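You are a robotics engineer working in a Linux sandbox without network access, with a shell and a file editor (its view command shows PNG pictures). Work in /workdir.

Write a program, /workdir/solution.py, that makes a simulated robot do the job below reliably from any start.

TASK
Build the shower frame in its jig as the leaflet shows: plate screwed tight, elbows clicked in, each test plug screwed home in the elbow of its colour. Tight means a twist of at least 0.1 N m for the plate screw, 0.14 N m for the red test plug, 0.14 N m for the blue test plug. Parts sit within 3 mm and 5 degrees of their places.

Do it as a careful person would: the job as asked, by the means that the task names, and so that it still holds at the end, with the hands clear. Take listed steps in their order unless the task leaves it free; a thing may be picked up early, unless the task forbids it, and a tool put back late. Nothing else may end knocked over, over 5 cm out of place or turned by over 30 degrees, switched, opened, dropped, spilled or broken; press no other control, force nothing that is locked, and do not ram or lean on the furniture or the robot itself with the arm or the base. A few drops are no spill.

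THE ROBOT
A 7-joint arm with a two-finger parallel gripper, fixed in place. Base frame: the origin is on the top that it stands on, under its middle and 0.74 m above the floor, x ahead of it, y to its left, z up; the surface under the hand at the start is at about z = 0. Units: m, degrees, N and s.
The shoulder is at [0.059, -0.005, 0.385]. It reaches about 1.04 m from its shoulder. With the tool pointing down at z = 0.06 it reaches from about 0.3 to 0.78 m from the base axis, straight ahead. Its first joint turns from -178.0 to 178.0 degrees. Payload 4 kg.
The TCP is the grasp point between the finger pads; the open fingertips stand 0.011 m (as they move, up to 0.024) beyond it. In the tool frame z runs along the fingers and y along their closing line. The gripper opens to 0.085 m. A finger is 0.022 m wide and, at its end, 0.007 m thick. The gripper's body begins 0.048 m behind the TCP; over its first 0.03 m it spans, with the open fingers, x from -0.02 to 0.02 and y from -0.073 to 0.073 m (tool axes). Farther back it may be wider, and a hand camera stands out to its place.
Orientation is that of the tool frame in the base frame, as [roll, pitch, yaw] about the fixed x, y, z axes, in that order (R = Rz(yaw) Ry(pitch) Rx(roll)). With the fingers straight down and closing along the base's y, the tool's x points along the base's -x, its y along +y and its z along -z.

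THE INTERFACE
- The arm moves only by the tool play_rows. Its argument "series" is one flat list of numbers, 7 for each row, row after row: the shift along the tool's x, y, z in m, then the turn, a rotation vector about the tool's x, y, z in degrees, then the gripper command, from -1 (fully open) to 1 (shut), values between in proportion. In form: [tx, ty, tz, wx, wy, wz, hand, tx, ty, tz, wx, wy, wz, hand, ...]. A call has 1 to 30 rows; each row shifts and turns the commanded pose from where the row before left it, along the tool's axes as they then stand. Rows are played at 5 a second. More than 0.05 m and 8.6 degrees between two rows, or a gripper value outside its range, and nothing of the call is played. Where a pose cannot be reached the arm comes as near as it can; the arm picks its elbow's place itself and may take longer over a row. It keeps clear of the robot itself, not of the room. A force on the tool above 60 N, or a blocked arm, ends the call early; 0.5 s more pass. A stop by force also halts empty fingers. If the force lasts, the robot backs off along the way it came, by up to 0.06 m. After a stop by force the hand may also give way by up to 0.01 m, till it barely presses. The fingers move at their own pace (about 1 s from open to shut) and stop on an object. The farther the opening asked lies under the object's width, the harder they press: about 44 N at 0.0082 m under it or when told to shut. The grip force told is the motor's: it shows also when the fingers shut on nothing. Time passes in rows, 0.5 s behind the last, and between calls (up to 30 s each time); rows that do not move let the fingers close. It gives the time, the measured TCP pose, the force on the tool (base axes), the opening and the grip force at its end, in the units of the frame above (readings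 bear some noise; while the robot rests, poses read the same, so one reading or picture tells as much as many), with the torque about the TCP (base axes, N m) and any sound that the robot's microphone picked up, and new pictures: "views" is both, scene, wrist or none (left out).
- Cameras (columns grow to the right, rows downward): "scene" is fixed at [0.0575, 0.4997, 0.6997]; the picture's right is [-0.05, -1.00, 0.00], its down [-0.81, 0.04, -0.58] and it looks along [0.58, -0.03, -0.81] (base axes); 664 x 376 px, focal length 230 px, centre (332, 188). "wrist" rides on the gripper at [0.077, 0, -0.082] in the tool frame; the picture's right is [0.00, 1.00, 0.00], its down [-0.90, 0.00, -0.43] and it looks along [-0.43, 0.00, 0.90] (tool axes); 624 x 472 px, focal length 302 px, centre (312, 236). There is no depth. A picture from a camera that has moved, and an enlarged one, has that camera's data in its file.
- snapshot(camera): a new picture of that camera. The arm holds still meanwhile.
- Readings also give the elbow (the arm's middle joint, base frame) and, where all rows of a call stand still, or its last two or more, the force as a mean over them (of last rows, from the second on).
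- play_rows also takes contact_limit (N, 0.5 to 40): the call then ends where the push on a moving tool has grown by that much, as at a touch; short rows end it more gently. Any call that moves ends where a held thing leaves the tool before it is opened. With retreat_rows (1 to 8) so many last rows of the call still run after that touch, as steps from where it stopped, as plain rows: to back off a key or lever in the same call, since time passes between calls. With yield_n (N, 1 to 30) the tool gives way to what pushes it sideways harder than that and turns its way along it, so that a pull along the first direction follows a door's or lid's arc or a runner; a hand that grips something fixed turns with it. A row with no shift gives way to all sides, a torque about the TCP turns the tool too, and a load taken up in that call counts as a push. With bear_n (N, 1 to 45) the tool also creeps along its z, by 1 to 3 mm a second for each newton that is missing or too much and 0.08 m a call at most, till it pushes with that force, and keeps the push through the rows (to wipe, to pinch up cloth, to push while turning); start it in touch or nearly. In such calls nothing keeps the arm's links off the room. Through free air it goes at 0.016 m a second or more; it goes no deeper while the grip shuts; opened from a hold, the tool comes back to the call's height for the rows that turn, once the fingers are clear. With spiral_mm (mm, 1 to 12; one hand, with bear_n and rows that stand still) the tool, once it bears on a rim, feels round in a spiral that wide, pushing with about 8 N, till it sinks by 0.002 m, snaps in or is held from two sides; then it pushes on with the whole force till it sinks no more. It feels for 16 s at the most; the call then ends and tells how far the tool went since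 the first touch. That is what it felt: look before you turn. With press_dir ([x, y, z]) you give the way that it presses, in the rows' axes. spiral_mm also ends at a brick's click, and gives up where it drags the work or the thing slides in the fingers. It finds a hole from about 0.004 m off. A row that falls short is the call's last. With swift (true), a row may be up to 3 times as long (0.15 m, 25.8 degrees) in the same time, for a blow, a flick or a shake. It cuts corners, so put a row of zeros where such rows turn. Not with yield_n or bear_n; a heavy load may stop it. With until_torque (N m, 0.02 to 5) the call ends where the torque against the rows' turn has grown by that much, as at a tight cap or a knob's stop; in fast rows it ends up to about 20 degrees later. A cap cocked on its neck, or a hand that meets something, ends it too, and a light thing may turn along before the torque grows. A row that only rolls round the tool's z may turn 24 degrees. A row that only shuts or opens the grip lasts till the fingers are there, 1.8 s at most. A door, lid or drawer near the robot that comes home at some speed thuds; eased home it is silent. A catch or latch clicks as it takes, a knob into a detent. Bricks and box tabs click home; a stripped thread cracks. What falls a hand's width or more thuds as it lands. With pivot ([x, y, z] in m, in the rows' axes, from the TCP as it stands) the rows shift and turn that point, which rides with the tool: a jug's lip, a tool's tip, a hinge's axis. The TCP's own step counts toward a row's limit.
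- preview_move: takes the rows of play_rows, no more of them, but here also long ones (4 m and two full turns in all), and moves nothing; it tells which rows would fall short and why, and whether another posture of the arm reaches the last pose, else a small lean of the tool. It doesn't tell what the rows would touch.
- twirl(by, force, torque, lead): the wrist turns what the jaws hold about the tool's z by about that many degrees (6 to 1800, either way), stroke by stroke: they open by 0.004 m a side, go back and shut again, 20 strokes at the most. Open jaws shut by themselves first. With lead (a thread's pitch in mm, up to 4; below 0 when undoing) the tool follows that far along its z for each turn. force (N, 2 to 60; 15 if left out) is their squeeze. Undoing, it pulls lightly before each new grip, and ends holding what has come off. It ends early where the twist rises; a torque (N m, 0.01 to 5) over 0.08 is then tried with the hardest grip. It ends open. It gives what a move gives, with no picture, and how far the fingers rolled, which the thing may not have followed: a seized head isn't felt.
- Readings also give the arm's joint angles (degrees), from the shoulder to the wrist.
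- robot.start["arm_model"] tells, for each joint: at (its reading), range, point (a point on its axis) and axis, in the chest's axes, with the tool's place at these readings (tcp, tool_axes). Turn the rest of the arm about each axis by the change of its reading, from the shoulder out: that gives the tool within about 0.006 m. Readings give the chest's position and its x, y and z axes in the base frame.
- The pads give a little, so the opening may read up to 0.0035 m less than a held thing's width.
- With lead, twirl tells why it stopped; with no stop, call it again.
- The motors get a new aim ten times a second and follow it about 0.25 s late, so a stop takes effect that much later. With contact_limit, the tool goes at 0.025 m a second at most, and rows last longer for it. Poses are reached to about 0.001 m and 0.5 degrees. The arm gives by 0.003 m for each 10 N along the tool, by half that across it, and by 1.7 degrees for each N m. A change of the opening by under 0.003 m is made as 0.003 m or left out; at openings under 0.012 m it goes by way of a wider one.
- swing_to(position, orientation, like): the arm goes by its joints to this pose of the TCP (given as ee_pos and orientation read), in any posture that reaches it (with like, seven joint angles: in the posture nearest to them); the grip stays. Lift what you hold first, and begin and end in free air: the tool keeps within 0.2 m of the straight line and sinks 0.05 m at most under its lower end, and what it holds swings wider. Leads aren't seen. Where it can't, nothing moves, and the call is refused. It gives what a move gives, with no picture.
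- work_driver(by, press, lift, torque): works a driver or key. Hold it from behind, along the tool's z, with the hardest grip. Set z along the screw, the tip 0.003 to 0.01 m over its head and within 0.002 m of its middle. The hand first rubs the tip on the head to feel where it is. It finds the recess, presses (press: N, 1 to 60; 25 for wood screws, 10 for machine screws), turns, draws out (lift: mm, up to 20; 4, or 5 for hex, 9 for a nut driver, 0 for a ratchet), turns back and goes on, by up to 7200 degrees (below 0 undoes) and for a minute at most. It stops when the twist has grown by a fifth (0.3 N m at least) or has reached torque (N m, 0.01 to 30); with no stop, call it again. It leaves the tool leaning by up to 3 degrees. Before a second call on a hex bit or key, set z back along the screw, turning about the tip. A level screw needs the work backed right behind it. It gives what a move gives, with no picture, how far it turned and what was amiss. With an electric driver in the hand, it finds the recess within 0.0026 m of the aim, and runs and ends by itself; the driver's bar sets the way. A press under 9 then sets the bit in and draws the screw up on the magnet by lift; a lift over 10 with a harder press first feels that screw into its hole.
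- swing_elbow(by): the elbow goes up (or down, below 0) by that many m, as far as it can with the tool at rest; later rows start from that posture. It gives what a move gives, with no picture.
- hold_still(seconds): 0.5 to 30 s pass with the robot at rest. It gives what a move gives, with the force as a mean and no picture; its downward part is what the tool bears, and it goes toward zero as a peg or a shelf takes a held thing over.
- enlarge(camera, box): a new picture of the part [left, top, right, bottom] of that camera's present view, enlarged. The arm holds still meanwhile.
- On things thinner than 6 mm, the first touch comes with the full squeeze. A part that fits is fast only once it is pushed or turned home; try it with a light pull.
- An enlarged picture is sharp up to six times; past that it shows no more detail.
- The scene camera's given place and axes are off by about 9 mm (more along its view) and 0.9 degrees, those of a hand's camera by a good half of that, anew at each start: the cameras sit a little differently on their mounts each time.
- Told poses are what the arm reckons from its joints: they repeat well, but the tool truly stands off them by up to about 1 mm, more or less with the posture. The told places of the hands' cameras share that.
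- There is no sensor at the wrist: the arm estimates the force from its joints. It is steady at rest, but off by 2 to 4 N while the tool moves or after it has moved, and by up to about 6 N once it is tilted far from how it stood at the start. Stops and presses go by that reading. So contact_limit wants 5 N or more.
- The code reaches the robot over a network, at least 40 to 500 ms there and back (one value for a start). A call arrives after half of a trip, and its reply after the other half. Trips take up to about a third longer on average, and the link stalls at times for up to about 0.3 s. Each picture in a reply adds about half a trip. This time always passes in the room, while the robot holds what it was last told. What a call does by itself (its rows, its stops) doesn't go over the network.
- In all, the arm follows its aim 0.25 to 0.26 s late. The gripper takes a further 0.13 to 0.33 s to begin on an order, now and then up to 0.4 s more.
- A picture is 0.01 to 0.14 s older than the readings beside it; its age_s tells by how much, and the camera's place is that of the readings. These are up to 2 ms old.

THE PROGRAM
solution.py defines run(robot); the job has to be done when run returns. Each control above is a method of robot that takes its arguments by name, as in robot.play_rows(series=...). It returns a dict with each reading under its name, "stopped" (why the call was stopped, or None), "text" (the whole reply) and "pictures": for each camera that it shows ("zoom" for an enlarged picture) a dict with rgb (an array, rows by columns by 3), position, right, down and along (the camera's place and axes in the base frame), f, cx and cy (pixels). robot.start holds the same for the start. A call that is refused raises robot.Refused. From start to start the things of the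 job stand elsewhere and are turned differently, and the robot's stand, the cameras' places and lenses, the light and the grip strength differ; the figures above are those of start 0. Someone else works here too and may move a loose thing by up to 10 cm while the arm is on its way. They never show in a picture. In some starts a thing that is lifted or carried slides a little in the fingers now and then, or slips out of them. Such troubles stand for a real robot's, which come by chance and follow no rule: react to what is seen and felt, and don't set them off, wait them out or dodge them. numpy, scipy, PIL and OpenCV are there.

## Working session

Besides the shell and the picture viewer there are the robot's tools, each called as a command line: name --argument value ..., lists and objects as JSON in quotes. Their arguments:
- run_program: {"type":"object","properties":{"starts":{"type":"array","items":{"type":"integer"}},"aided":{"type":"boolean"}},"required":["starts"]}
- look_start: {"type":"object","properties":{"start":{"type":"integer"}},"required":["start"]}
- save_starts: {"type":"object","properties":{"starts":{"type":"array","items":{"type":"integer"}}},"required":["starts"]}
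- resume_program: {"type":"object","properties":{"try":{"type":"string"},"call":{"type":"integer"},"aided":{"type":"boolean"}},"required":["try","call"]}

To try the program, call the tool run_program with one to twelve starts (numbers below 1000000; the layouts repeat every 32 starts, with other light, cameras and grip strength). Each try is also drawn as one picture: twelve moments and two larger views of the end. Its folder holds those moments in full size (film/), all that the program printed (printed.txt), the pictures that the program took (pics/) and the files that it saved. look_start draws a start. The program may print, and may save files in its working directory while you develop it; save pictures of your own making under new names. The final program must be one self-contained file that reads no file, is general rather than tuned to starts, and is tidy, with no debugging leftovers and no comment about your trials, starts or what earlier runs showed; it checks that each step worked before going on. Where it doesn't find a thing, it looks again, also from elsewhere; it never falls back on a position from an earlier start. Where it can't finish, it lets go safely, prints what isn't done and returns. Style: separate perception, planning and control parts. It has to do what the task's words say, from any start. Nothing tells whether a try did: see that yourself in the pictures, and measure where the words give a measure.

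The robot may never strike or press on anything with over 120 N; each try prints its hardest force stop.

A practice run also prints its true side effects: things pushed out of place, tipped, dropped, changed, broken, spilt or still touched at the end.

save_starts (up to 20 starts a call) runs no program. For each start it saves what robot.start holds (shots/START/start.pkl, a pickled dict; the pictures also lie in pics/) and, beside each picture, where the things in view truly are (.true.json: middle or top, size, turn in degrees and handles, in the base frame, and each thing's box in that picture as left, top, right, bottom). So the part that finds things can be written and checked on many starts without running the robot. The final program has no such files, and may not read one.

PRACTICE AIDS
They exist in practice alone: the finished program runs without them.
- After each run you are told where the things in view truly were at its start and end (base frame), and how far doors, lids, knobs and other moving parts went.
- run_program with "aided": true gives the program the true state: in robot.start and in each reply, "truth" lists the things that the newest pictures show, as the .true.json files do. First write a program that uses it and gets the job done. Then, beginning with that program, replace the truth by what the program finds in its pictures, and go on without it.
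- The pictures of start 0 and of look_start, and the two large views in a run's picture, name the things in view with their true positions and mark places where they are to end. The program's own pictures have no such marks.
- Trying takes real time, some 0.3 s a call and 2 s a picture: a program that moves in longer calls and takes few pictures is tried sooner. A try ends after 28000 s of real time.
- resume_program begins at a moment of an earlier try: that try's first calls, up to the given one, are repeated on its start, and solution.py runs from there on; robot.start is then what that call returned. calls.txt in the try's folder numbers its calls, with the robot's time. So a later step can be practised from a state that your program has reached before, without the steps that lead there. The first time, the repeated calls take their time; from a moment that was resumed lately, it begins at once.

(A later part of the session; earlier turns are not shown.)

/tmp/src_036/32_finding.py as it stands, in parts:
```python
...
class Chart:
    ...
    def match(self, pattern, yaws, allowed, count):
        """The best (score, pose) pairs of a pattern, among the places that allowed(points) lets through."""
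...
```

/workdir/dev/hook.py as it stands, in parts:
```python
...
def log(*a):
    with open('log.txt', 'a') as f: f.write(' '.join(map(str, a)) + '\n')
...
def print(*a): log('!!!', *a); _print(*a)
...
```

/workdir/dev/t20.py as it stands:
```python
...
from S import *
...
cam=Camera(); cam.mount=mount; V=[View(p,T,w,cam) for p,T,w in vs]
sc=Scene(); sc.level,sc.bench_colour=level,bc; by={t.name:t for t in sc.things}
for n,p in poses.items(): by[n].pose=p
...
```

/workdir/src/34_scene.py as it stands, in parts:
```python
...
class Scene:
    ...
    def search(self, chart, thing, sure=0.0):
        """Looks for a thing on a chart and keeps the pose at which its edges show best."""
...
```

View /tmp/a.png

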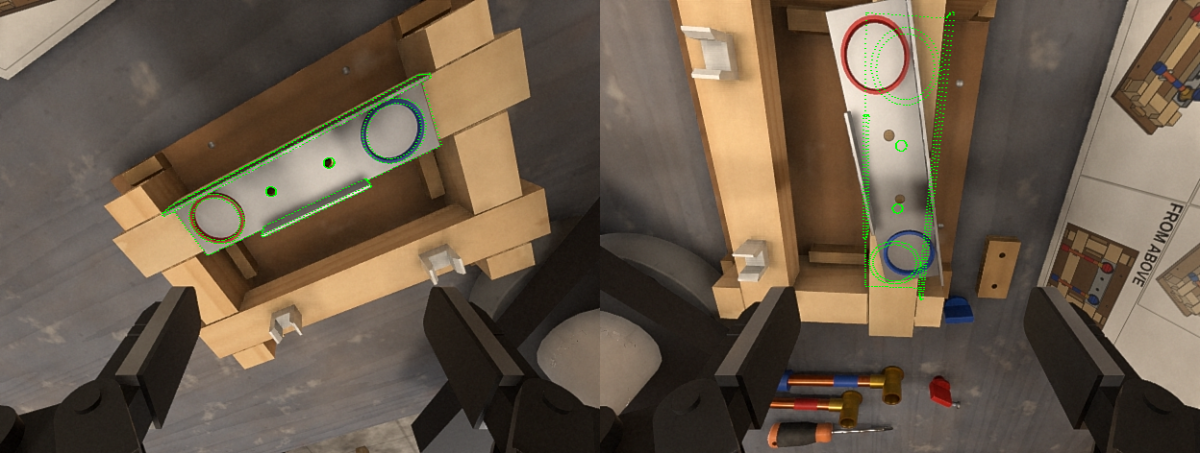

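```bash
cd /workdir; cat > dev/H <<'E'
#!/bin/bash
# H run : hunts, in brief
python3 - "$@" <<'P'
import sys,re,glob
for d in sorted(glob.glob(f'/workdir/runs/{sys.argv[1]}*')):
    print(d[-8:]); L=open(d+'/log.txt').read().split('\n'); out=''; on=False; call=0
    for l in L:
        m=re.match(r'  #(\d+)',l)
        if m: call=m.group(1)
        if l.startswith(' hunt '): out=f' #{call} '+l[6:l.index('(') if '(' in l else None]; on=True
        elif on and re.match('  (guess|search_anyhow)',l): out+=l.split()[1][4:]+'s'*('search' in l)+' '
        elif on and l.startswith('  truth'): out+='T'+re.sub('[a-z]+ ','',l[7:]).replace(', ',',').replace('0.','.')[:110]
        elif on and l.startswith(' found'): m=re.search(r'y(\S+) t(\S+)\) middle (.*)',l); print(out,'F',re.sub(r'\.\d+| +(?= )','',m.group(3)),m.group(1).split('.')[0],'t'+m.group(2)); on=False
        elif l.startswith('!!!') and 'DROP' not in l and 'has left' not in l:
            print(out if on else '','!',l.split(': ')[-1][:40]); on=False
P
E
chmod +x dev/H; dev/H 045_start14[567]; dev/H 045_start15
```

```text
start145
 #45 first stud 01 02s T [.392,.673,.032] 41.0 t0; [.369,-.076,.019] 7.0 t90; F [369 -76 19] -172 t90.4
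 #84 first stud 03 04s T [.392,.673,.032] 41.0 t0; [.111,.67,.019] 179.0 t90; F [110 670 19] -1 t90.0
 #125 first stud 05 06s T [.392,.673,.032] 41.0 t0; [.126,.667,.019] 172.0 t90; F [125 666 19] -8 t90.0
 #165 first stud 07 08s T [.392,.673,.032] 41.0 t0; [.112,.655,.019] 175.0 t90; F [111 655 19] -5 t89.8
 #206 first stud 09 10s T [.392,.673,.032] 41.0 t0; [.114,.665,.019] 177.0 t90; F [113 665 19] 177 t89.9
 ! found no way to take the first stud
 #247 first stud T [.392,.673,.032] 41.0 t0; [.125,.662,.019] 177.0 t90; F [124 661 20] 177 t89.6
 #277 first stud 11 12s T [.392,.673,.032] 41.0 t0; [.127,.669,.019] 172.0 t90; F [126 668 19] 171 t90.1
 #317 first stud 13 14s T [.392,.673,.032] 41.0 t0; [.114,.658,.019] 174.0 t90; F [114 657 19] 173 t89.9
 #358 first stud 15 16s T [.392,.673,.032] 41.0 t0; [.113,.671,.019] 178.0 t90; F [113 670 19] -1 t89.8
 ! found no way to take the first stud
 #399 first stud T [.392,.673,.032] 41.0 t0; [.123,.663,.019] 177.0 t90; F [123 666 18 ] -3 t80.8
 ! the fingers closed to 67 mm on the first
 ! the fingers closed to 66 mm on the first
 ! the fingers closed to 66 mm on the first
 ! the fingers closed to 66 mm on the first
 ! GAVE UP right stud in the jig
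start146
 #46 second stud 01 02s T [.146,.693,.032] -171.0 t0; [.268,-.06,.019] 22.0 t90; F [268 -59 20] -157 t90.5
 #84 second stud 03 04s T [.146,.693,.032] -171.0 t0; [.118,-.292,.019] -55.0 t90; F [ 117 -292 19] 125 t90.2
 ! found no free way for the hand
 ! found no free way for the hand
 ! found no free way for the hand
 ! found no free way for the hand
 ! found no free way for the hand
 ! found no free way for the hand
 ! GAVE UP right stud in the jig
start147
 #44 second stud 01 02s T [.33,.56,.032] 142.0 t0; [.277,-.159,.03] -28.0 t95; F [ 276 -159 31] 151 t94.2
 #79 second stud T [.33,.56,.032] 142.0 t0; [.083,.578,.032] 178.0 t0; F [ 82 578 32. ] -2 t0.0
 #89 screw stand 03 04s T F [480 -59 8. ] 90 t0.0
 #211 drilled noggin 05 06s T [.434,.165,.042] 53.0 t23; [.342,.303,.029] -5.0 t0; F [434 164 43] 53 t22.8
 #244 drilled noggin T [.439,.158,.034] 53.0 t2; [.342,.303,.029] -5.0 t0; F [439 157 36. ] 52 t1.6
 #370 red elbow 07 08s T [.331,-.146,.017] 95.0 t122; [.268,-.248,.02] -92.0 t0; F [ 331 -147 16] -168 t119.8
 #405 red elbow 09 10s T [.464,.452,.015] -14.0 t97; [.268,-.248,.02] -92.0 t0; F [464 452 15] -41 t95.1
 #445 red elbow T [.464,.441,.02] 51.0 t0; [.268,-.248,.02] -92.0 t0; F [463 441 20 ] -39 t0.0
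 #555 red test plug 11 12s T [.481,-.005,.019] 22.0 t178; [.496,-.195,.019] -132.0 t0; F [481 -5 20] -157 t179.4
 ! the fingers closed to 34 mm on the red t
 ! the fingers closed to 34 mm on the red t
 ! the fingers closed to 34 mm on the red t
 ! the fingers closed to 34 mm on the red t
 ! the fingers closed to 35 mm on the red t
 #683 red test plug 13 14s T [.541,-.335,.013] -131.0 t117; [.496,-.195,.019] -132.0 t0; F [ 540 -334 13] 48 t114.9
 #724 red test plug T [.542,-.333,.017] -125.0 t56; [.496,-.195,.019] -132.0 t0; F [ 540 -333 15] 54 t58.3
 #783 blue test plug 15 16s T [.357,.141,.134] 1.0 t0; [.374,-.2,.013] -17.0 t117; F [ 374 -199 13] 162 t115.2
 #822 blue test plug 17 18s T [.357,.141,.134] 1.0 t0; [.538,-.318,.019] 55.0 t0; F [ 537 -318 18 ] 54 t0.9
start150
 #78 first stud 01 02s T [.304,.442,.019] 31.0 t90; [.296,-.069,.047] .0 t0; F [304 442 20] 30 t89.5
 #112 first stud T [.301,.462,.019] 39.0 t90; [.296,-.069,.047] .0 t0; F [301 462 20] 39 t90.3
 #140 first stud T [.298,.525,.032] -25.0 t0; [.296,-.069,.047] .0 t0; F [298 524 32] -24 t0.0
 #200 drilled noggin 03 04s T [.411,.285,.055] 17.0 t159; [.247,.285,.029] .0 t0; F [411 285 55] -163 t158.9
 #238 drilled noggin 05 06s T [.533,.544,.016] 49.0 t180; [.247,.285,.029] .0 t0; F [533 543 18] 49 t179.5
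 #271 drilled noggin 07 08s T [.467,.224,.027] 105.0 t167; [.245,.284,.029] -1.0 t0; F [467 224 28] -75 t166.1
 #315 drilled noggin 09 10s T [.412,.325,.018] 14.0 t1; [.24,.278,.029] -2.0 t0; F [412 324 19] -39 t0.9
 ! the clip noggin stays 18 mm over its sea
 #413 clip noggin T [.356,.064,.062] 9.0 t0; [.182,.319,.029] -174.0 t0; F [182 319 29] 6 t0.0
 #437 clip noggin T [.356,.064,.062] 9.0 t0; [.279,.484,.029] -163.0 t0; F [279 483 29] 16 t0.0
 #539 red elbow 11 12s T [.545,-.227,.017] -4.0 t97; [.281,-.272,.02] -69.0 t0; F [ 545 -227 17] 92 t95.7
 #576 red elbow T [.548,-.399,.02] 139.0 t0; [.281,-.272,.02] -69.0 t0; F [ 548 -399 21] 48 t0.5
 #686 red test plug 13 14s 15 16s T [.471,.167,.013] -117.0 t117; [.421,-.198,.019] -16.0 t0; ! can't find the red test plug
 #738 red test plug 17 18s T [.471,.167,.013] -117.0 t117; [.421,-.198,.019] -16.0 t0; F [471 166 13] 62 t115.5
 #772 red test plug 19 20s T [.241,.336,.013] -62.0 t117; [.421,-.198,.019] -16.0 t0; F [242 336 13] -62 t115.1
 #806 red test plug 21 22s T [.179,.316,.017] -51.0 t56; [.421,-.198,.019] -16.0 t0; F [179 316 17] 128 t49.9
 #866 blue test plug 23 24s 25 26s T [.357,.14,.134] -179.0 t0; [.42,-.404,.013] -75.0 t117; ! can't find the blue test plug
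 #910 blue test plug 27 28s T [.357,.14,.134] -179.0 t0; [.42,-.404,.013] -75.0 t117; F [ 421 -404 15. ] 104 t115.7
 #947 blue test plug 29 30s 31 32s T [.357,.14,.134] -179.0 t0; [.446,-.477,.013] 37.0 t117; ! can't find the blue test plug
 #1000 blue test plug 33 34s 35 36s T [.357,.14,.134] -179.0 t0; [.446,-.477,.013] 37.0 t117; ! can't find the blue test plug
 #1055 blue test plug 37 38s 39 40s T [.357,.14,.134] -179.0 t0; [.446,-.477,.013] 37.0 t117; ! can't find the blue test plug
 #1110 blue test plug 41 42s 43 44s T [.357,.14,.134] -179.0 t0; [.446,-.477,.013] 37.0 t117; ! can't find the blue test plug
 #1165 blue test plug 45 46s 47 48s T [.357,.14,.134] -179.0 t0; [.446,-.477,.013] 37.0 t117; ! can't find the blue test plug
 ! GAVE UP blue test plug in its elbow
start152
 #47 first stud 01 02s T [.117,.359,.032] 94.0 t0; [.238,-.184,.044] -85.0 t110; F [ 237 -182 44] 94 t109.8
 #81 first stud 03 04s T [.117,.359,.032] 94.0 t0; [.029,-.334,.019] -131.0 t90; F [ 29 -333 20 ] -130 t89.6
 #119 first stud 05 06s T [.117,.359,.032] 94.0 t0; [.57,.439,.019] 123.0 t90; F [568 438 19] -56 t90.1
 #145 first stud 07 08s T [.117,.359,.032] 94.0 t0; [.57,.383,.019] 124.0 t90; F [569 381 18] -56 t90.6
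 #184 first stud 09 10s T [.117,.359,.032] 94.0 t0; [.559,.43,.019] 128.0 t90; F [558 429 18] -51 t90.2
 #223 first stud 11 12s T [.117,.359,.032] 94.0 t0; [.576,.436,.019] 125.0 t90; F [574 435 18] 124 t90.2
 ! found no way to take the first stud
 #263 first stud 13 14s T [.117,.359,.032] 94.0 t0; [.539,.472,.019] 134.0 t90; F [538 471 18] -45 t90.4
 #304 first stud 15 16s T [.117,.359,.032] 94.0 t0; [.52,.472,.019] 135.0 t90; F [519 472 18 ] 135 t90.1
 #345 first stud 17 18s T [.117,.359,.032] 94.0 t0; [.569,.436,.019] 134.0 t90; F [567 435 18] -46 t90.3
 #388 first stud 19 20s T [.117,.359,.032] 94.0 t0; [.53,.464,.019] 139.0 t90; F [528 462 18] 138 t90.3
 ! found no way to take the first stud
 #430 first stud 21 22s T [.117,.359,.032] 94.0 t0; [.533,.465,.019] 132.0 t90; F [531 464 18] 132 t90.4
 #471 first stud 23 24s T [.117,.359,.032] 94.0 t0; [.563,.43,.019] 13.0 t90; F [561 429 18] 130 t89.9
 #510 first stud 25 26s T [.117,.359,.032] 94.0 t0; [.57,.435,.019] 124.0 t90; F [569 434 17] -55 t90.2
 #550 first stud 27 28s T [.117,.359,.032] 94.0 t0; [.526,.464,.019] 138.0 t90; F [525 463 18] 138 t90.3
 ! found no way to take the first stud
 #592 first stud 29 30s T [.117,.359,.032] 94.0 t0; [.539,.472,.019] 137.0 t90; F [537 471. 18] -43 t90.6
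 #634 first stud 31 32s T [.117,.359,.032] 94.0 t0; [.536,.47,.019] 135.0 t90; F [534 469 18 ] -45 t90.4
 #676 first stud 33 34s T [.117,.359,.032] 94.0 t0; [.528,.463,.019] 136.0 t90; F [527 462 19] 135 t90.5
 #718 first stud 35 36s T [.117,.359,.032] 94.0 t0; [.539,.47,.019] 137.0 t90; F [537 469 19] 137 t90.5
 ! found no way to take the first stud
 #760 first stud 37 38s T [.117,.359,.032] 94.0 t0; [.539,.479,.019] 141.0 t90; F [538 478 18] -38 t90.1
 #801 first stud 39 40s T [.117,.359,.032] 94.0 t0; [.53,.484,.019] 133.0 t90; F [528 483 18] 133 t89.8
 #840 first stud 41 42s T [.117,.359,.032] 94.0 t0; [.572,.436,.019] 125.0 t90; F [570 435 18] -54 t90.0
 #880 first stud 43 44s T [.117,.359,.032] 94.0 t0; [.528,.463,.019] 138.0 t90; F [526 462 18] 137 t90.2
 ! found no way to take the first stud
 #922 first stud 45 46s T [.117,.359,.032] 94.0 t0; [.532,.462,.019] 134.0 t90; F [530 461 19] 134 t90.5
 #963 first stud 47 48s T [.117,.359,.032] 94.0 t0; [.568,.435,.019] 127.0 t90; F [566 434 19] 126 t90.0
 #1003 first stud 49 50s T [.117,.359,.032] 94.0 t0; [.531,.464,.019] 135.0 t90; F [530 463 19] 134 t90.2
 #1044 first stud 51 52s T [.117,.359,.032] 94.0 t0; [.563,.43,.019] 131.0 t90; F [561 430 18] -49 t90.0
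 ! found no way to take the first stud
 ! GAVE UP right stud in the jig
start153
 #46 second stud 01 02s T [.391,.689,.032] -123.0 t0; [.301,.156,.043] 15.0 t109; F [300 155 43] 15 t108.3
 #81 second stud 03 04s T [.391,.689,.032] -123.0 t0; [.031,.664,.019] 65.0 t90; F [ 32 663 19] -114 t89.6
 #120 second stud 05 06s T [.391,.689,.032] -123.0 t0; [.135,-.257,.019] -47.0 t90; F [ 134 -257 20] -47 t90.0
 #158 second stud 07 08s T [.391,.689,.032] -123.0 t0; [.063,.658,.019] 1.0 t90; F [ 64 657 19] 0 t90.2
 #201 second stud 09 10s T [.391,.689,.032] -123.0 t0; [.034,.657,.019] 65.0 t90; F [ 35 656 19] 65 t89.5
 ! found no way to take the second stud
 #243 second stud T [.391,.689,.032] -123.0 t0; [.093,-.26,.019] -57.0 t90; ! found no place to look from
 #245 second stud T [.391,.689,.032] -123.0 t0; [.093,-.26,.019] -57.0 t90; ! found no place to look from
 #246 second stud T [.391,.689,.032] -123.0 t0; [.093,-.26,.019] -57.0 t90; ! found no place to look from
 #247 second stud 11 12s T [.391,.689,.032] -123.0 t0; [.093,-.26,.019] -57.0 t90; F [ 92 -260 20] 122 t90.1
 #279 second stud T [.391,.689,.032] -123.0 t0; [.092,-.261,.019] -58.0 t90; F [ 91 -260 21] 122 t90.1
 #310 second stud 13 14s T [.391,.689,.032] -123.0 t0; [.065,.666,.019] -1.0 t90; F [ 66 665 19] -1 t89.3
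 #350 second stud 15 16s T [.391,.689,.032] -123.0 t0; [.036,.656,.019] 58.0 t90; F [ 37 655 19 ] -122 t89.5
 #392 second stud 17 18s T [.391,.689,.032] -123.0 t0; [.14,-.252,.019] -49.0 t90; F [ 138 -252 20] -49 t90.0
 #429 second stud 19 20s T [.391,.689,.032] -123.0 t0; [.065,.66,.019] -1.0 t90; F [ 66 659 18] -0 t89.1
 ! found no way to take the second stud
 ! GAVE UP right stud in the jig
start154
 #78 second stud 01 02s T [.279,.281,.064] 28.0 t0; [.296,-.169,.047] .0 t0; F [279 280 64] 27 t0.3
 #174 clip noggin 03 04s T [.356,-.035,.062] -9.0 t0; [.311,-.027,.107] -38.0 t0; F [310 -27. 107] -38 t0.2
 #278 red elbow 05 06s T [.347,-.122,.095] 101.0 t168; [.286,-.345,.02] -91.0 t0; F [ 347. -121 96] -169 t168.9
 #313 red elbow 07 08s T [.553,-.412,.015] -58.0 t176; [.286,-.345,.02] -91.0 t0; F [ 552 -411 15] 31 t175.5
 #353 red elbow 09 10s T [.562,-.405,.015] -158.0 t176; [.286,-.345,.02] -91.0 t0; F [ 561 -404 15] -67 t175.7
 #393 red elbow T [.156,-.225,.02] -107.0 t0; [.286,-.345,.02] -91.0 t0; F [ 155 -224 21] 163 t0.0
 #422 red elbow T [.06,-.276,.02] -119.0 t0; [.286,-.345,.02] -91.0 t0; F [ 59 -275 21] 151 t0.0
 #453 red elbow 11 12s T [.275,-.047,.101] -92.0 t37; [.286,-.345,.02] -91.0 t0; F [274 -47 102] 170 t36.6
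 #569 red test plug 13 14s T [.509,-.164,.017] -88.0 t56; [.444,-.39,.019] 8.0 t0; F [ 509. -163 17] -87 t52.5
 ! found no way to take the red test plug
 ! found no way to take the red test plug
 ! found no way to take the red test plug
 ! found no way to take the red test plug
 ! found no way to take the red test plug
 ! found no way to take the red test plug
 ! GAVE UP red test plug in its elbow
start155
 #46 second stud 01 02s T [.199,.714,.032] -114.0 t0; [.337,-.101,.019] 1.0 t90; F [ 336 -100 19] 0 t90.2
 #66 red test plug 03 04s T [.287,-.134,.023] 77.0 t42; [.444,-.164,.019] 125.0 t0; F [ 286 -133 23] 77 t40.9
 #100 second stud T [.199,.714,.032] -114.0 t0; [.09,-.26,.019] 118.0 t90; ! found no place to look from
 #102 second stud T [.199,.714,.032] -114.0 t0; [.09,-.26,.019] 118.0 t90; ! found no place to look from
 #103 second stud T [.199,.714,.032] -114.0 t0; [.09,-.26,.019] 118.0 t90; ! found no place to look from
 #104 second stud 05 06s T [.199,.714,.032] -114.0 t0; [.09,-.26,.019] 118.0 t90; F [ 89 -259 19] 118 t90.5
 #119 red test plug 07 08s T [.322,-.134,.013] 69.0 t117; [.444,-.164,.019] 125.0 t0; F [ 321 -133 13] -110 t115.1
 #155 second stud T [.199,.714,.032] -114.0 t0; [.338,-.041,.032] 171.0 t0; F [338 -40 31] -8 t0.0
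 #248 drilled noggin 09 10s T [.31,.538,.016] 1.0 t180; [.222,.427,.029] 8.0 t0; F [310 537 15] 10 t179.8
 #284 drilled noggin T [.317,.591,.016] 174.0 t0; [.222,.423,.029] 3.0 t0; F [316 590 15] -5 t0.0
 #408 red elbow 11 12s 13 14s T [.413,.047,.062] -15.0 t96; [.513,-.25,.02] 8.0 t0; ! can't find the red elbow
 #454 red elbow 15 16s 17 18s T [.413,.047,.062] -15.0 t96; [.513,-.25,.02] 8.0 t0; ! can't find the red elbow
 #500 red elbow 19 20s T [.413,.047,.062] -15.0 t96; [.513,-.25,.02] 8.0 t0; F [540 264 31] 91 t168.0
 #519 red elbow 21 22s 23 24s T [.413,.047,.062] -15.0 t96; [.513,-.25,.02] 8.0 t0; ! can't find the red elbow
 #566 red elbow 25 26s T [.413,.047,.062] -15.0 t96; [.513,-.25,.02] 8.0 t0; F [176 198 22] 94 t7.0
 ! found no way to take the red elbow
 ! found no way to take the red elbow
 ! found no way to take the red elbow
 ! GAVE UP red elbow clicked in
start156
 #40 second stud T [.311,.581,.032] 39.0 t0; [.579,-.236,.032] 72.0 t0; F [ 579 -235 31] 71 t0.0
 #68 second stud T [.311,.581,.032] 39.0 t0; [.518,-.117,.032] 87.0 t0; F [ 518 -116 31] 86 t0.0
 #157 drilled noggin 01 02s T [.53,.238,.025] -9.0 t150; [.305,.344,.029] -6.0 t0; F [529 237 25 ] -90 t149.0
 ! found no way to take the drilled noggin
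 ! found no way to take the drilled noggin
 ! found no way to take the drilled noggin
 ! found no way to take the drilled noggin
 ! found no way to take the drilled noggin
 ! found no way to take the drilled noggin
 ! GAVE UP drilled noggin on the studs
```

```bash
cd /workdir; grep -n "class Shape" -A95 src/10_geometry.py | cut -d- -f2- | cut -d: -f2- | sed -n 1,125p; grep -n "^def " src/10_geometry.py | cut -c1-90 | tr '\n' ';'
```

```text
class Shape:
 edges that show in pictures and convex solids."""


        self.spacing = spacing
        self.points, self.tangents = np.zeros((0, 3)), np.zeros((0, 3))
        self.rods, self.solids, self.corners = [], [], []


        a, b = np.array(a, float), np.array(b, float)
        count = max(1, round(np.linalg.norm(b - a) / (spacing or self.spacing)))
, None] + 0.5) / count
        return self._edges(a + share * (b - a), np.tile(unit(b - a), (count, 1)))



            self.line(a, b, spacing)
        return self


        count = max(12, int(2 * np.pi * radius / (spacing or self.spacing)))
        out = self._ring(count, axis)
        return self._edges(np.array(centre) + radius * out, np.cross(np.eye(3)[axis], out))


        """An outline in the two other axes, drawn out along the given one."""
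        ends = [np.insert(np.array(outline, float), axis, end, axis=1) for end in (low, high)]

            self.loop(ends[0]).loop(ends[1])

                self.line(a, b)

            normals = unit(np.cross(np.roll(ends[0], -1, axis=0) - ends[0], np.eye(3)[axis]))
, None]
            offsets = np.r_[np.sum(normals * ends[0], axis=1), high, -low]
            self.solids.append((np.vstack([normals, np.eye(3)[axis], -np.eye(3)[axis]]), offsets * MM))
            self.corners.append(np.vstack(ends) * MM)
        return self


        outline = [(x[0], y[0]), (x[1], y[0]), (x[1], y[1]), (x[0], y[1])]
        return self.prism(outline, 2, min(z), max(z), edges)


        """A cylinder along an axis, round the centre given in the two other axes."""
        ends = [np.insert(np.array(centre, float), axis, end) for end in (low, high)]

            self.circle(ends[i], radius, axis)
        count = max(1, round((high - low) / self.spacing))
, None] + 0.5) / count
        self.rods.append(((ends[0] + share * (ends[1] - ends[0])) * MM, np.eye(3)[axis], radius * MM))

            outline = np.delete(self._ring(12, axis), axis, axis=1) * radius + centre
            self.prism(outline, axis, low, high, edges=False)
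        return self


        """Edge points and their tangents, with the flanks of the cylinders as seen from eye."""
        points, tangents = [self.points], [self.tangents]

            to_eye = eye - spine[0]
            to_eye = to_eye - axis * (to_eye @ axis)
            near = radius / max(np.linalg.norm(to_eye), 1e-9)


                    out = near * unit(to_eye) + side * np.sqrt(1 - near ** 2) * np.cross(axis, unit(to_eye))
                    points.append(spine + radius * out)
                    tangents.append(np.tile(axis, (len(spine), 1)))
        return np.vstack(points), np.vstack(tangents)


        """How many times its length each ray from eye runs till it enters the shape (all in the shape's axes)."""
        nearest = np.full(len(rays), np.inf)

            rate = rays @ normals.T
            rate[np.abs(rate) < 1e-12] = 1e-12
            share = (offsets + grow - normals @ eye) / rate
            enter, leave = np.where(rate < 0, share, 0).max(1), np.where(rate > 0, share, np.inf).min(1)
            nearest = np.where(enter < leave, np.minimum(nearest, enter), nearest)
        return nearest


        """Which points lie behind or in the shape as seen from eye."""
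        return self.entry(eye, points - eye, grow) < 1


 inside)."""
        return np.min([(points @ normals.T - offsets).max(1) for normals, offsets in self.solids], axis=0)


        corners = np.vstack(self.corners)
        return corners.min(0), corners.max(0)


29:def shift(x=0.0, y=0.0, z=0.0):;35:def turn(axis, degrees):;41:def twist(six):;48:def flat(x, y, z, yaw):;52:def inv(pose):;59:def apply(pose, points):;63:def rotvec(matrix):;67:def unit(v):;71:def wrap(degrees, period=360.0):;75:def heading(v):;79:def angle_between(a, b):;83:def gap(a, b):;89:def blend(a, b, share):;95:def tool_down(position, yaw):;100:def stood_on(up):;106:def way_out(tool):;
```

```bash
cd /workdir; dev/L 045_start145 c66 c84 | grep -v "swing_to\|round" | cut -c1-140; dev/L 045_start146 c103 c116 x | cut -c1-190 | head -14;  dev/L 045_start155 c96 c105 x | cut -c1-190
```

```text
  #103 swing_to 0 {'like': [-78,21,0,131,0,28,-60]} t284.9 [120.2,-290.6,189.2] [-179.9,0.0,-138.5] F[0.8,-1.0,0.8] T[0.15,0.1,0.02] w85.3 g0 q[-77,21,2,132,-2,28,-58] ez0.78
 fit14 refit second stud s0.84 n395 (143.3 -274.1 19.7 y125.77 t90.2) d[ 0.19 -0.11 -0.01][ 0.   -0.58 -0.  ]
!!! right stud in the jig: found no free way for the hand
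  #105 swing_to 0 {'like': [-82,13,0,124,0,43,-57]} t292.2 [104.2,-304.3,256.9] [-179.9,0.0,-139.1] F[-0.9,0.1,0.9] T[0.14,-0.04,-0.02] w85.3 g0 q[-79,12,4,124,-1,43,-56] ez0.80
 round blue elbow s0.66 n443
 round screwdriver s0.55 n32
  #107 swing_to 0 {'like': [-78,21,0,131,0,28,-60]} t295.7 [119.9,-290.5,189.2] [-180.0,0.0,-139.0] F[1.5,0.4,0.3] T[0.0,0.26,0.04] w85.3 g0 q[-76,21,4,132,-3,28,-57] ez0.78
 fit17 refit second stud s0.84 n395 (143.4 -274.1 19.4 y125.24 t90.2) d[-0.05  0.29 -0.1 ][-0.    0.53  0.  ]
  #109 p 12  t304.4 [89.0,-312.9,66.4] [-179.9,45.0,-144.4] F[-1.8,1.5,-0.9] T[0.25,-0.2,-0.2] w85.3 g0 q[-116,62,-10,101,-19,56,-20] ez0.58
 fit18 refit second stud s0.83 n449 (143.3 -274.3 19.4 y125.27 t90.2) d[-0.09  0.04  0.19][ 0.   -0.03 -0.  ]
  #111 p 4  t306.5 [89.0,-312.9,66.5] [-179.9,45.0,-144.4] F[-1.9,1.4,-0.9] T[0.24,-0.23,-0.21] w85.3 g0 q[-116,62,-10,101,-19,56,-20] ez0.58
  #112 p 8 {cl9} t308.9 [88.4,-313.0,38.5] [179.8,45.3,-145.0] F[-1.8,0.3,1.0] T[0.26,-0.05,-0.16] w85.3 g0 q[-116,66,-11,99,-18,55,-20] ez0.55
  #113 p 1  t311.2 [88.3,-313.2,38.8] [179.8,45.3,-144.9] F[-2.1,0.2,2.0] T[0.32,-0.08,-0.15] w74.2 g64 q[-116,66,-11,99,-18,55,-20] ez0.56
  #114 p 5  t312.9 [88.2,-312.6,50.8] [179.8,45.1,-144.9] F[-2.0,-0.7,-3.4] T[0.41,-0.17,-0.17] w74.2 g64 q[-116,65,-11,100,-18,55,-21] ez0.57
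  #96 swing_to 0 {'like': [-124,56,0,109,-34,68,-100]} t260.8 [61.3,-281.8,143.2] [124.9,-0.2,106.6] F[-0.5,1.3,-2.5] T[0.13,-0.16,-0.15] w62.7 g49 q[-122,55,3,109,-36,69,-98] ez0.62
  #97 p 7  t262.9 [62.0,-281.6,78.0] [124.9,-0.2,106.7] F[-1.9,-0.1,0.7] T[0.28,0.29,-0.09] w62.7 g48 q[-123,64,2,106,-37,64,-95] ez0.56
  #98 p 10 {cl7} t265.9 [61.3,-281.8,57.8] [124.6,0.3,106.7] F[-1.5,0.1,0.2] T[0.18,-0.11,-0.21] w62.7 g48 q[-123,68,2,105,-38,63,-93] ez0.54 stopped in row 10: contact
  #99 p 1  t267.2 [61.1,-281.8,57.4] [124.6,-0.1,106.7] F[-0.9,-0.7,0.7] T[0.45,-0.03,-0.06] w73.3 g0 q[-123,68,3,105,-38,63,-93] ez0.55
  #100 p 6  t269.2 [22.2,-293.4,85.7] [124.6,-0.2,106.7] F[-1.3,-0.2,-1.3] T[0.37,-0.34,-0.13] w73.3 g0 q[-124,65,5,100,-35,70,-96] ez0.57
 hunt second stud (52.2 -285.3 26.2 y118.76 t34.8)
  #101 p 1  t270.7 [22.3,-293.5,85.6] [124.6,-0.1,106.7] F[-1.3,-0.2,-1.3] T[0.37,-0.33,-0.14] w85.1 g0 q[-124,65,5,100,-35,70,-96] ez0.56
  truth housed stud [0.199,0.714,0.032] -114.0 t0; housed stud [0.09,-0.26,0.019] 118.0 t90;
!!! right stud in the jig: found no place to look from
  #102 p 7  t279.8 [-9.7,-302.6,108.6] [124.6,-0.1,106.6] F[-1.0,0.2,1.8] T[0.33,-0.04,-0.12] w85.1 g0 q[-125,63,7,96,-33,77,-97] ez0.58
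 hunt second stud (52.2 -285.3 26.2 y118.76 t34.8)
  truth housed stud [0.199,0.714,0.032] -114.0 t0; housed stud [0.09,-0.26,0.019] 118.0 t90;
!!! right stud in the jig: found no place to look from
  #103 p 7  t287.9 [-41.4,-312.3,131.2] [124.7,-0.1,106.6] F[-0.7,0.7,0.1] T[0.26,-0.1,-0.18] w85.1 g0 q[-127,62,8,91,-30,83,-100] ez0.58
 hunt second stud (52.2 -285.3 26.2 y118.76 t34.8)
  truth housed stud [0.199,0.714,0.032] -114.0 t0; housed stud [0.09,-0.26,0.019] 118.0 t90;
!!! right stud in the jig: found no place to look from
  #104 p 7  t295.4 [-72.5,-321.4,154.0] [124.6,-0.1,106.6] F[-0.9,0.5,-0.5] T[0.26,-0.26,-0.3] w85.1 g0 q[-129,61,9,85,-29,89,-101] ez0.59
 hunt second stud (52.2 -285.3 26.2 y118.76 t34.8)
```

```bash
cd /workdir; sed -n '1,28p;95,114p;212,231p' src/10_geometry.py; cat dev/t20.py
```

```text
import collections
import contextlib
import functools
import itertools
import re

import cv2
import numpy as np
from scipy import ndimage
from scipy.optimize import least_squares
from scipy.spatial.transform import Rotation

MM = 0.001
EX, EY, EZ = np.eye(3)


class Trouble(Exception):
    """A step did not work out; the message tells what was seen or felt."""


class NoWay(Trouble):
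    """The planner found no free way to a pose."""


# =============================================================================
# Geometry: poses are 4 x 4 matrices, lengths in metres, angles in degrees
# =============================================================================

def tool_down(position, yaw):
    """Fingers straight down, the camera's side of the hand towards the heading yaw."""
    return flat(*position, yaw) @ turn(EX, 180)


def stood_on(up):
    """The least turn that brings a direction to point straight up."""
    axis = np.cross(up, EZ)
    return turn(unit(axis) if np.linalg.norm(axis) > 1e-6 else EX, angle_between(up, EZ))


def way_out(tool):
    """The steepest direction in which open fingers can leave what lies between them."""
    return unit(EZ - tool[:3, 1] * tool[2, 1])


class Shape:
    """A rigid thing, given in millimetres: edges that show in pictures and convex solids."""

    def __init__(self, spacing=3.0):
            for a, b in zip(np.vstack([corners, ends[0]]), partners):
                length = np.linalg.norm(b - a)
                points.append(np.linspace(a, b, 2 + int(length / max(8 * MM, length / 25))))
        return np.unique(np.vstack(points).round(5), axis=0)

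    def filling(self):
        """A few hundred points spread evenly through the shape."""
        points = np.random.default_rng(0).uniform(*self.bounds, (20000, 3))
        return points[self.distance(points) < -0.6 * MM][:300]

    def _edges(self, points, tangents):
        self.points = np.vstack([self.points, points * MM])
        self.tangents = np.vstack([self.tangents, tangents])
        return self

    @staticmethod
    def _ring(count, axis):
        angles = np.arange(count) * 2 * np.pi / count
        return np.insert(np.c_[np.cos(angles), np.sin(angles)], axis, 0, axis=1)
import resource
from S import *
mem('import')
cam=Camera(); V=[View(p,T,w,cam) for p,T,w in pickle.load(open('/workdir/runs/034_start112/survey.pkl','rb'))]; mem('views')
sc=Scene(); sc.level=cam.calibrate(V); mem('cal')
ch=sc.chart(V); mem('chart')
for t in sc.things:
    if t.pattern: sc.search(ch,t)
mem('search'); print([np.round(t.middle[:2]*1e3,1).tolist() for t in sc.things if t.pose is not None])
print(np.array(sc.specks(ch))[:4,:2].tolist()); mem('specks'); del ch
f='/workdir/runs/034_start119/hunt02.pkl'
kind,name,args,vs,mount,poses,level,bc,col,tr=pickle.load(open(f,'rb'))
cam=Camera(); cam.mount=mount; V=[View(p,T,w,cam) for p,T,w in vs]
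sc=Scene(); sc.level,sc.bench_colour=level,bc; by={t.name:t for t in sc.things}
for n,p in poses.items(): by[n].pose=p
th=by[name]; th.colours=col
print(sc.search_anyhow(V,th,*args),th.middle*1e3,heading(th.pose[:3,0]),angle_between(th.pose[:3,2],EZ)); mem('anyhow')
```

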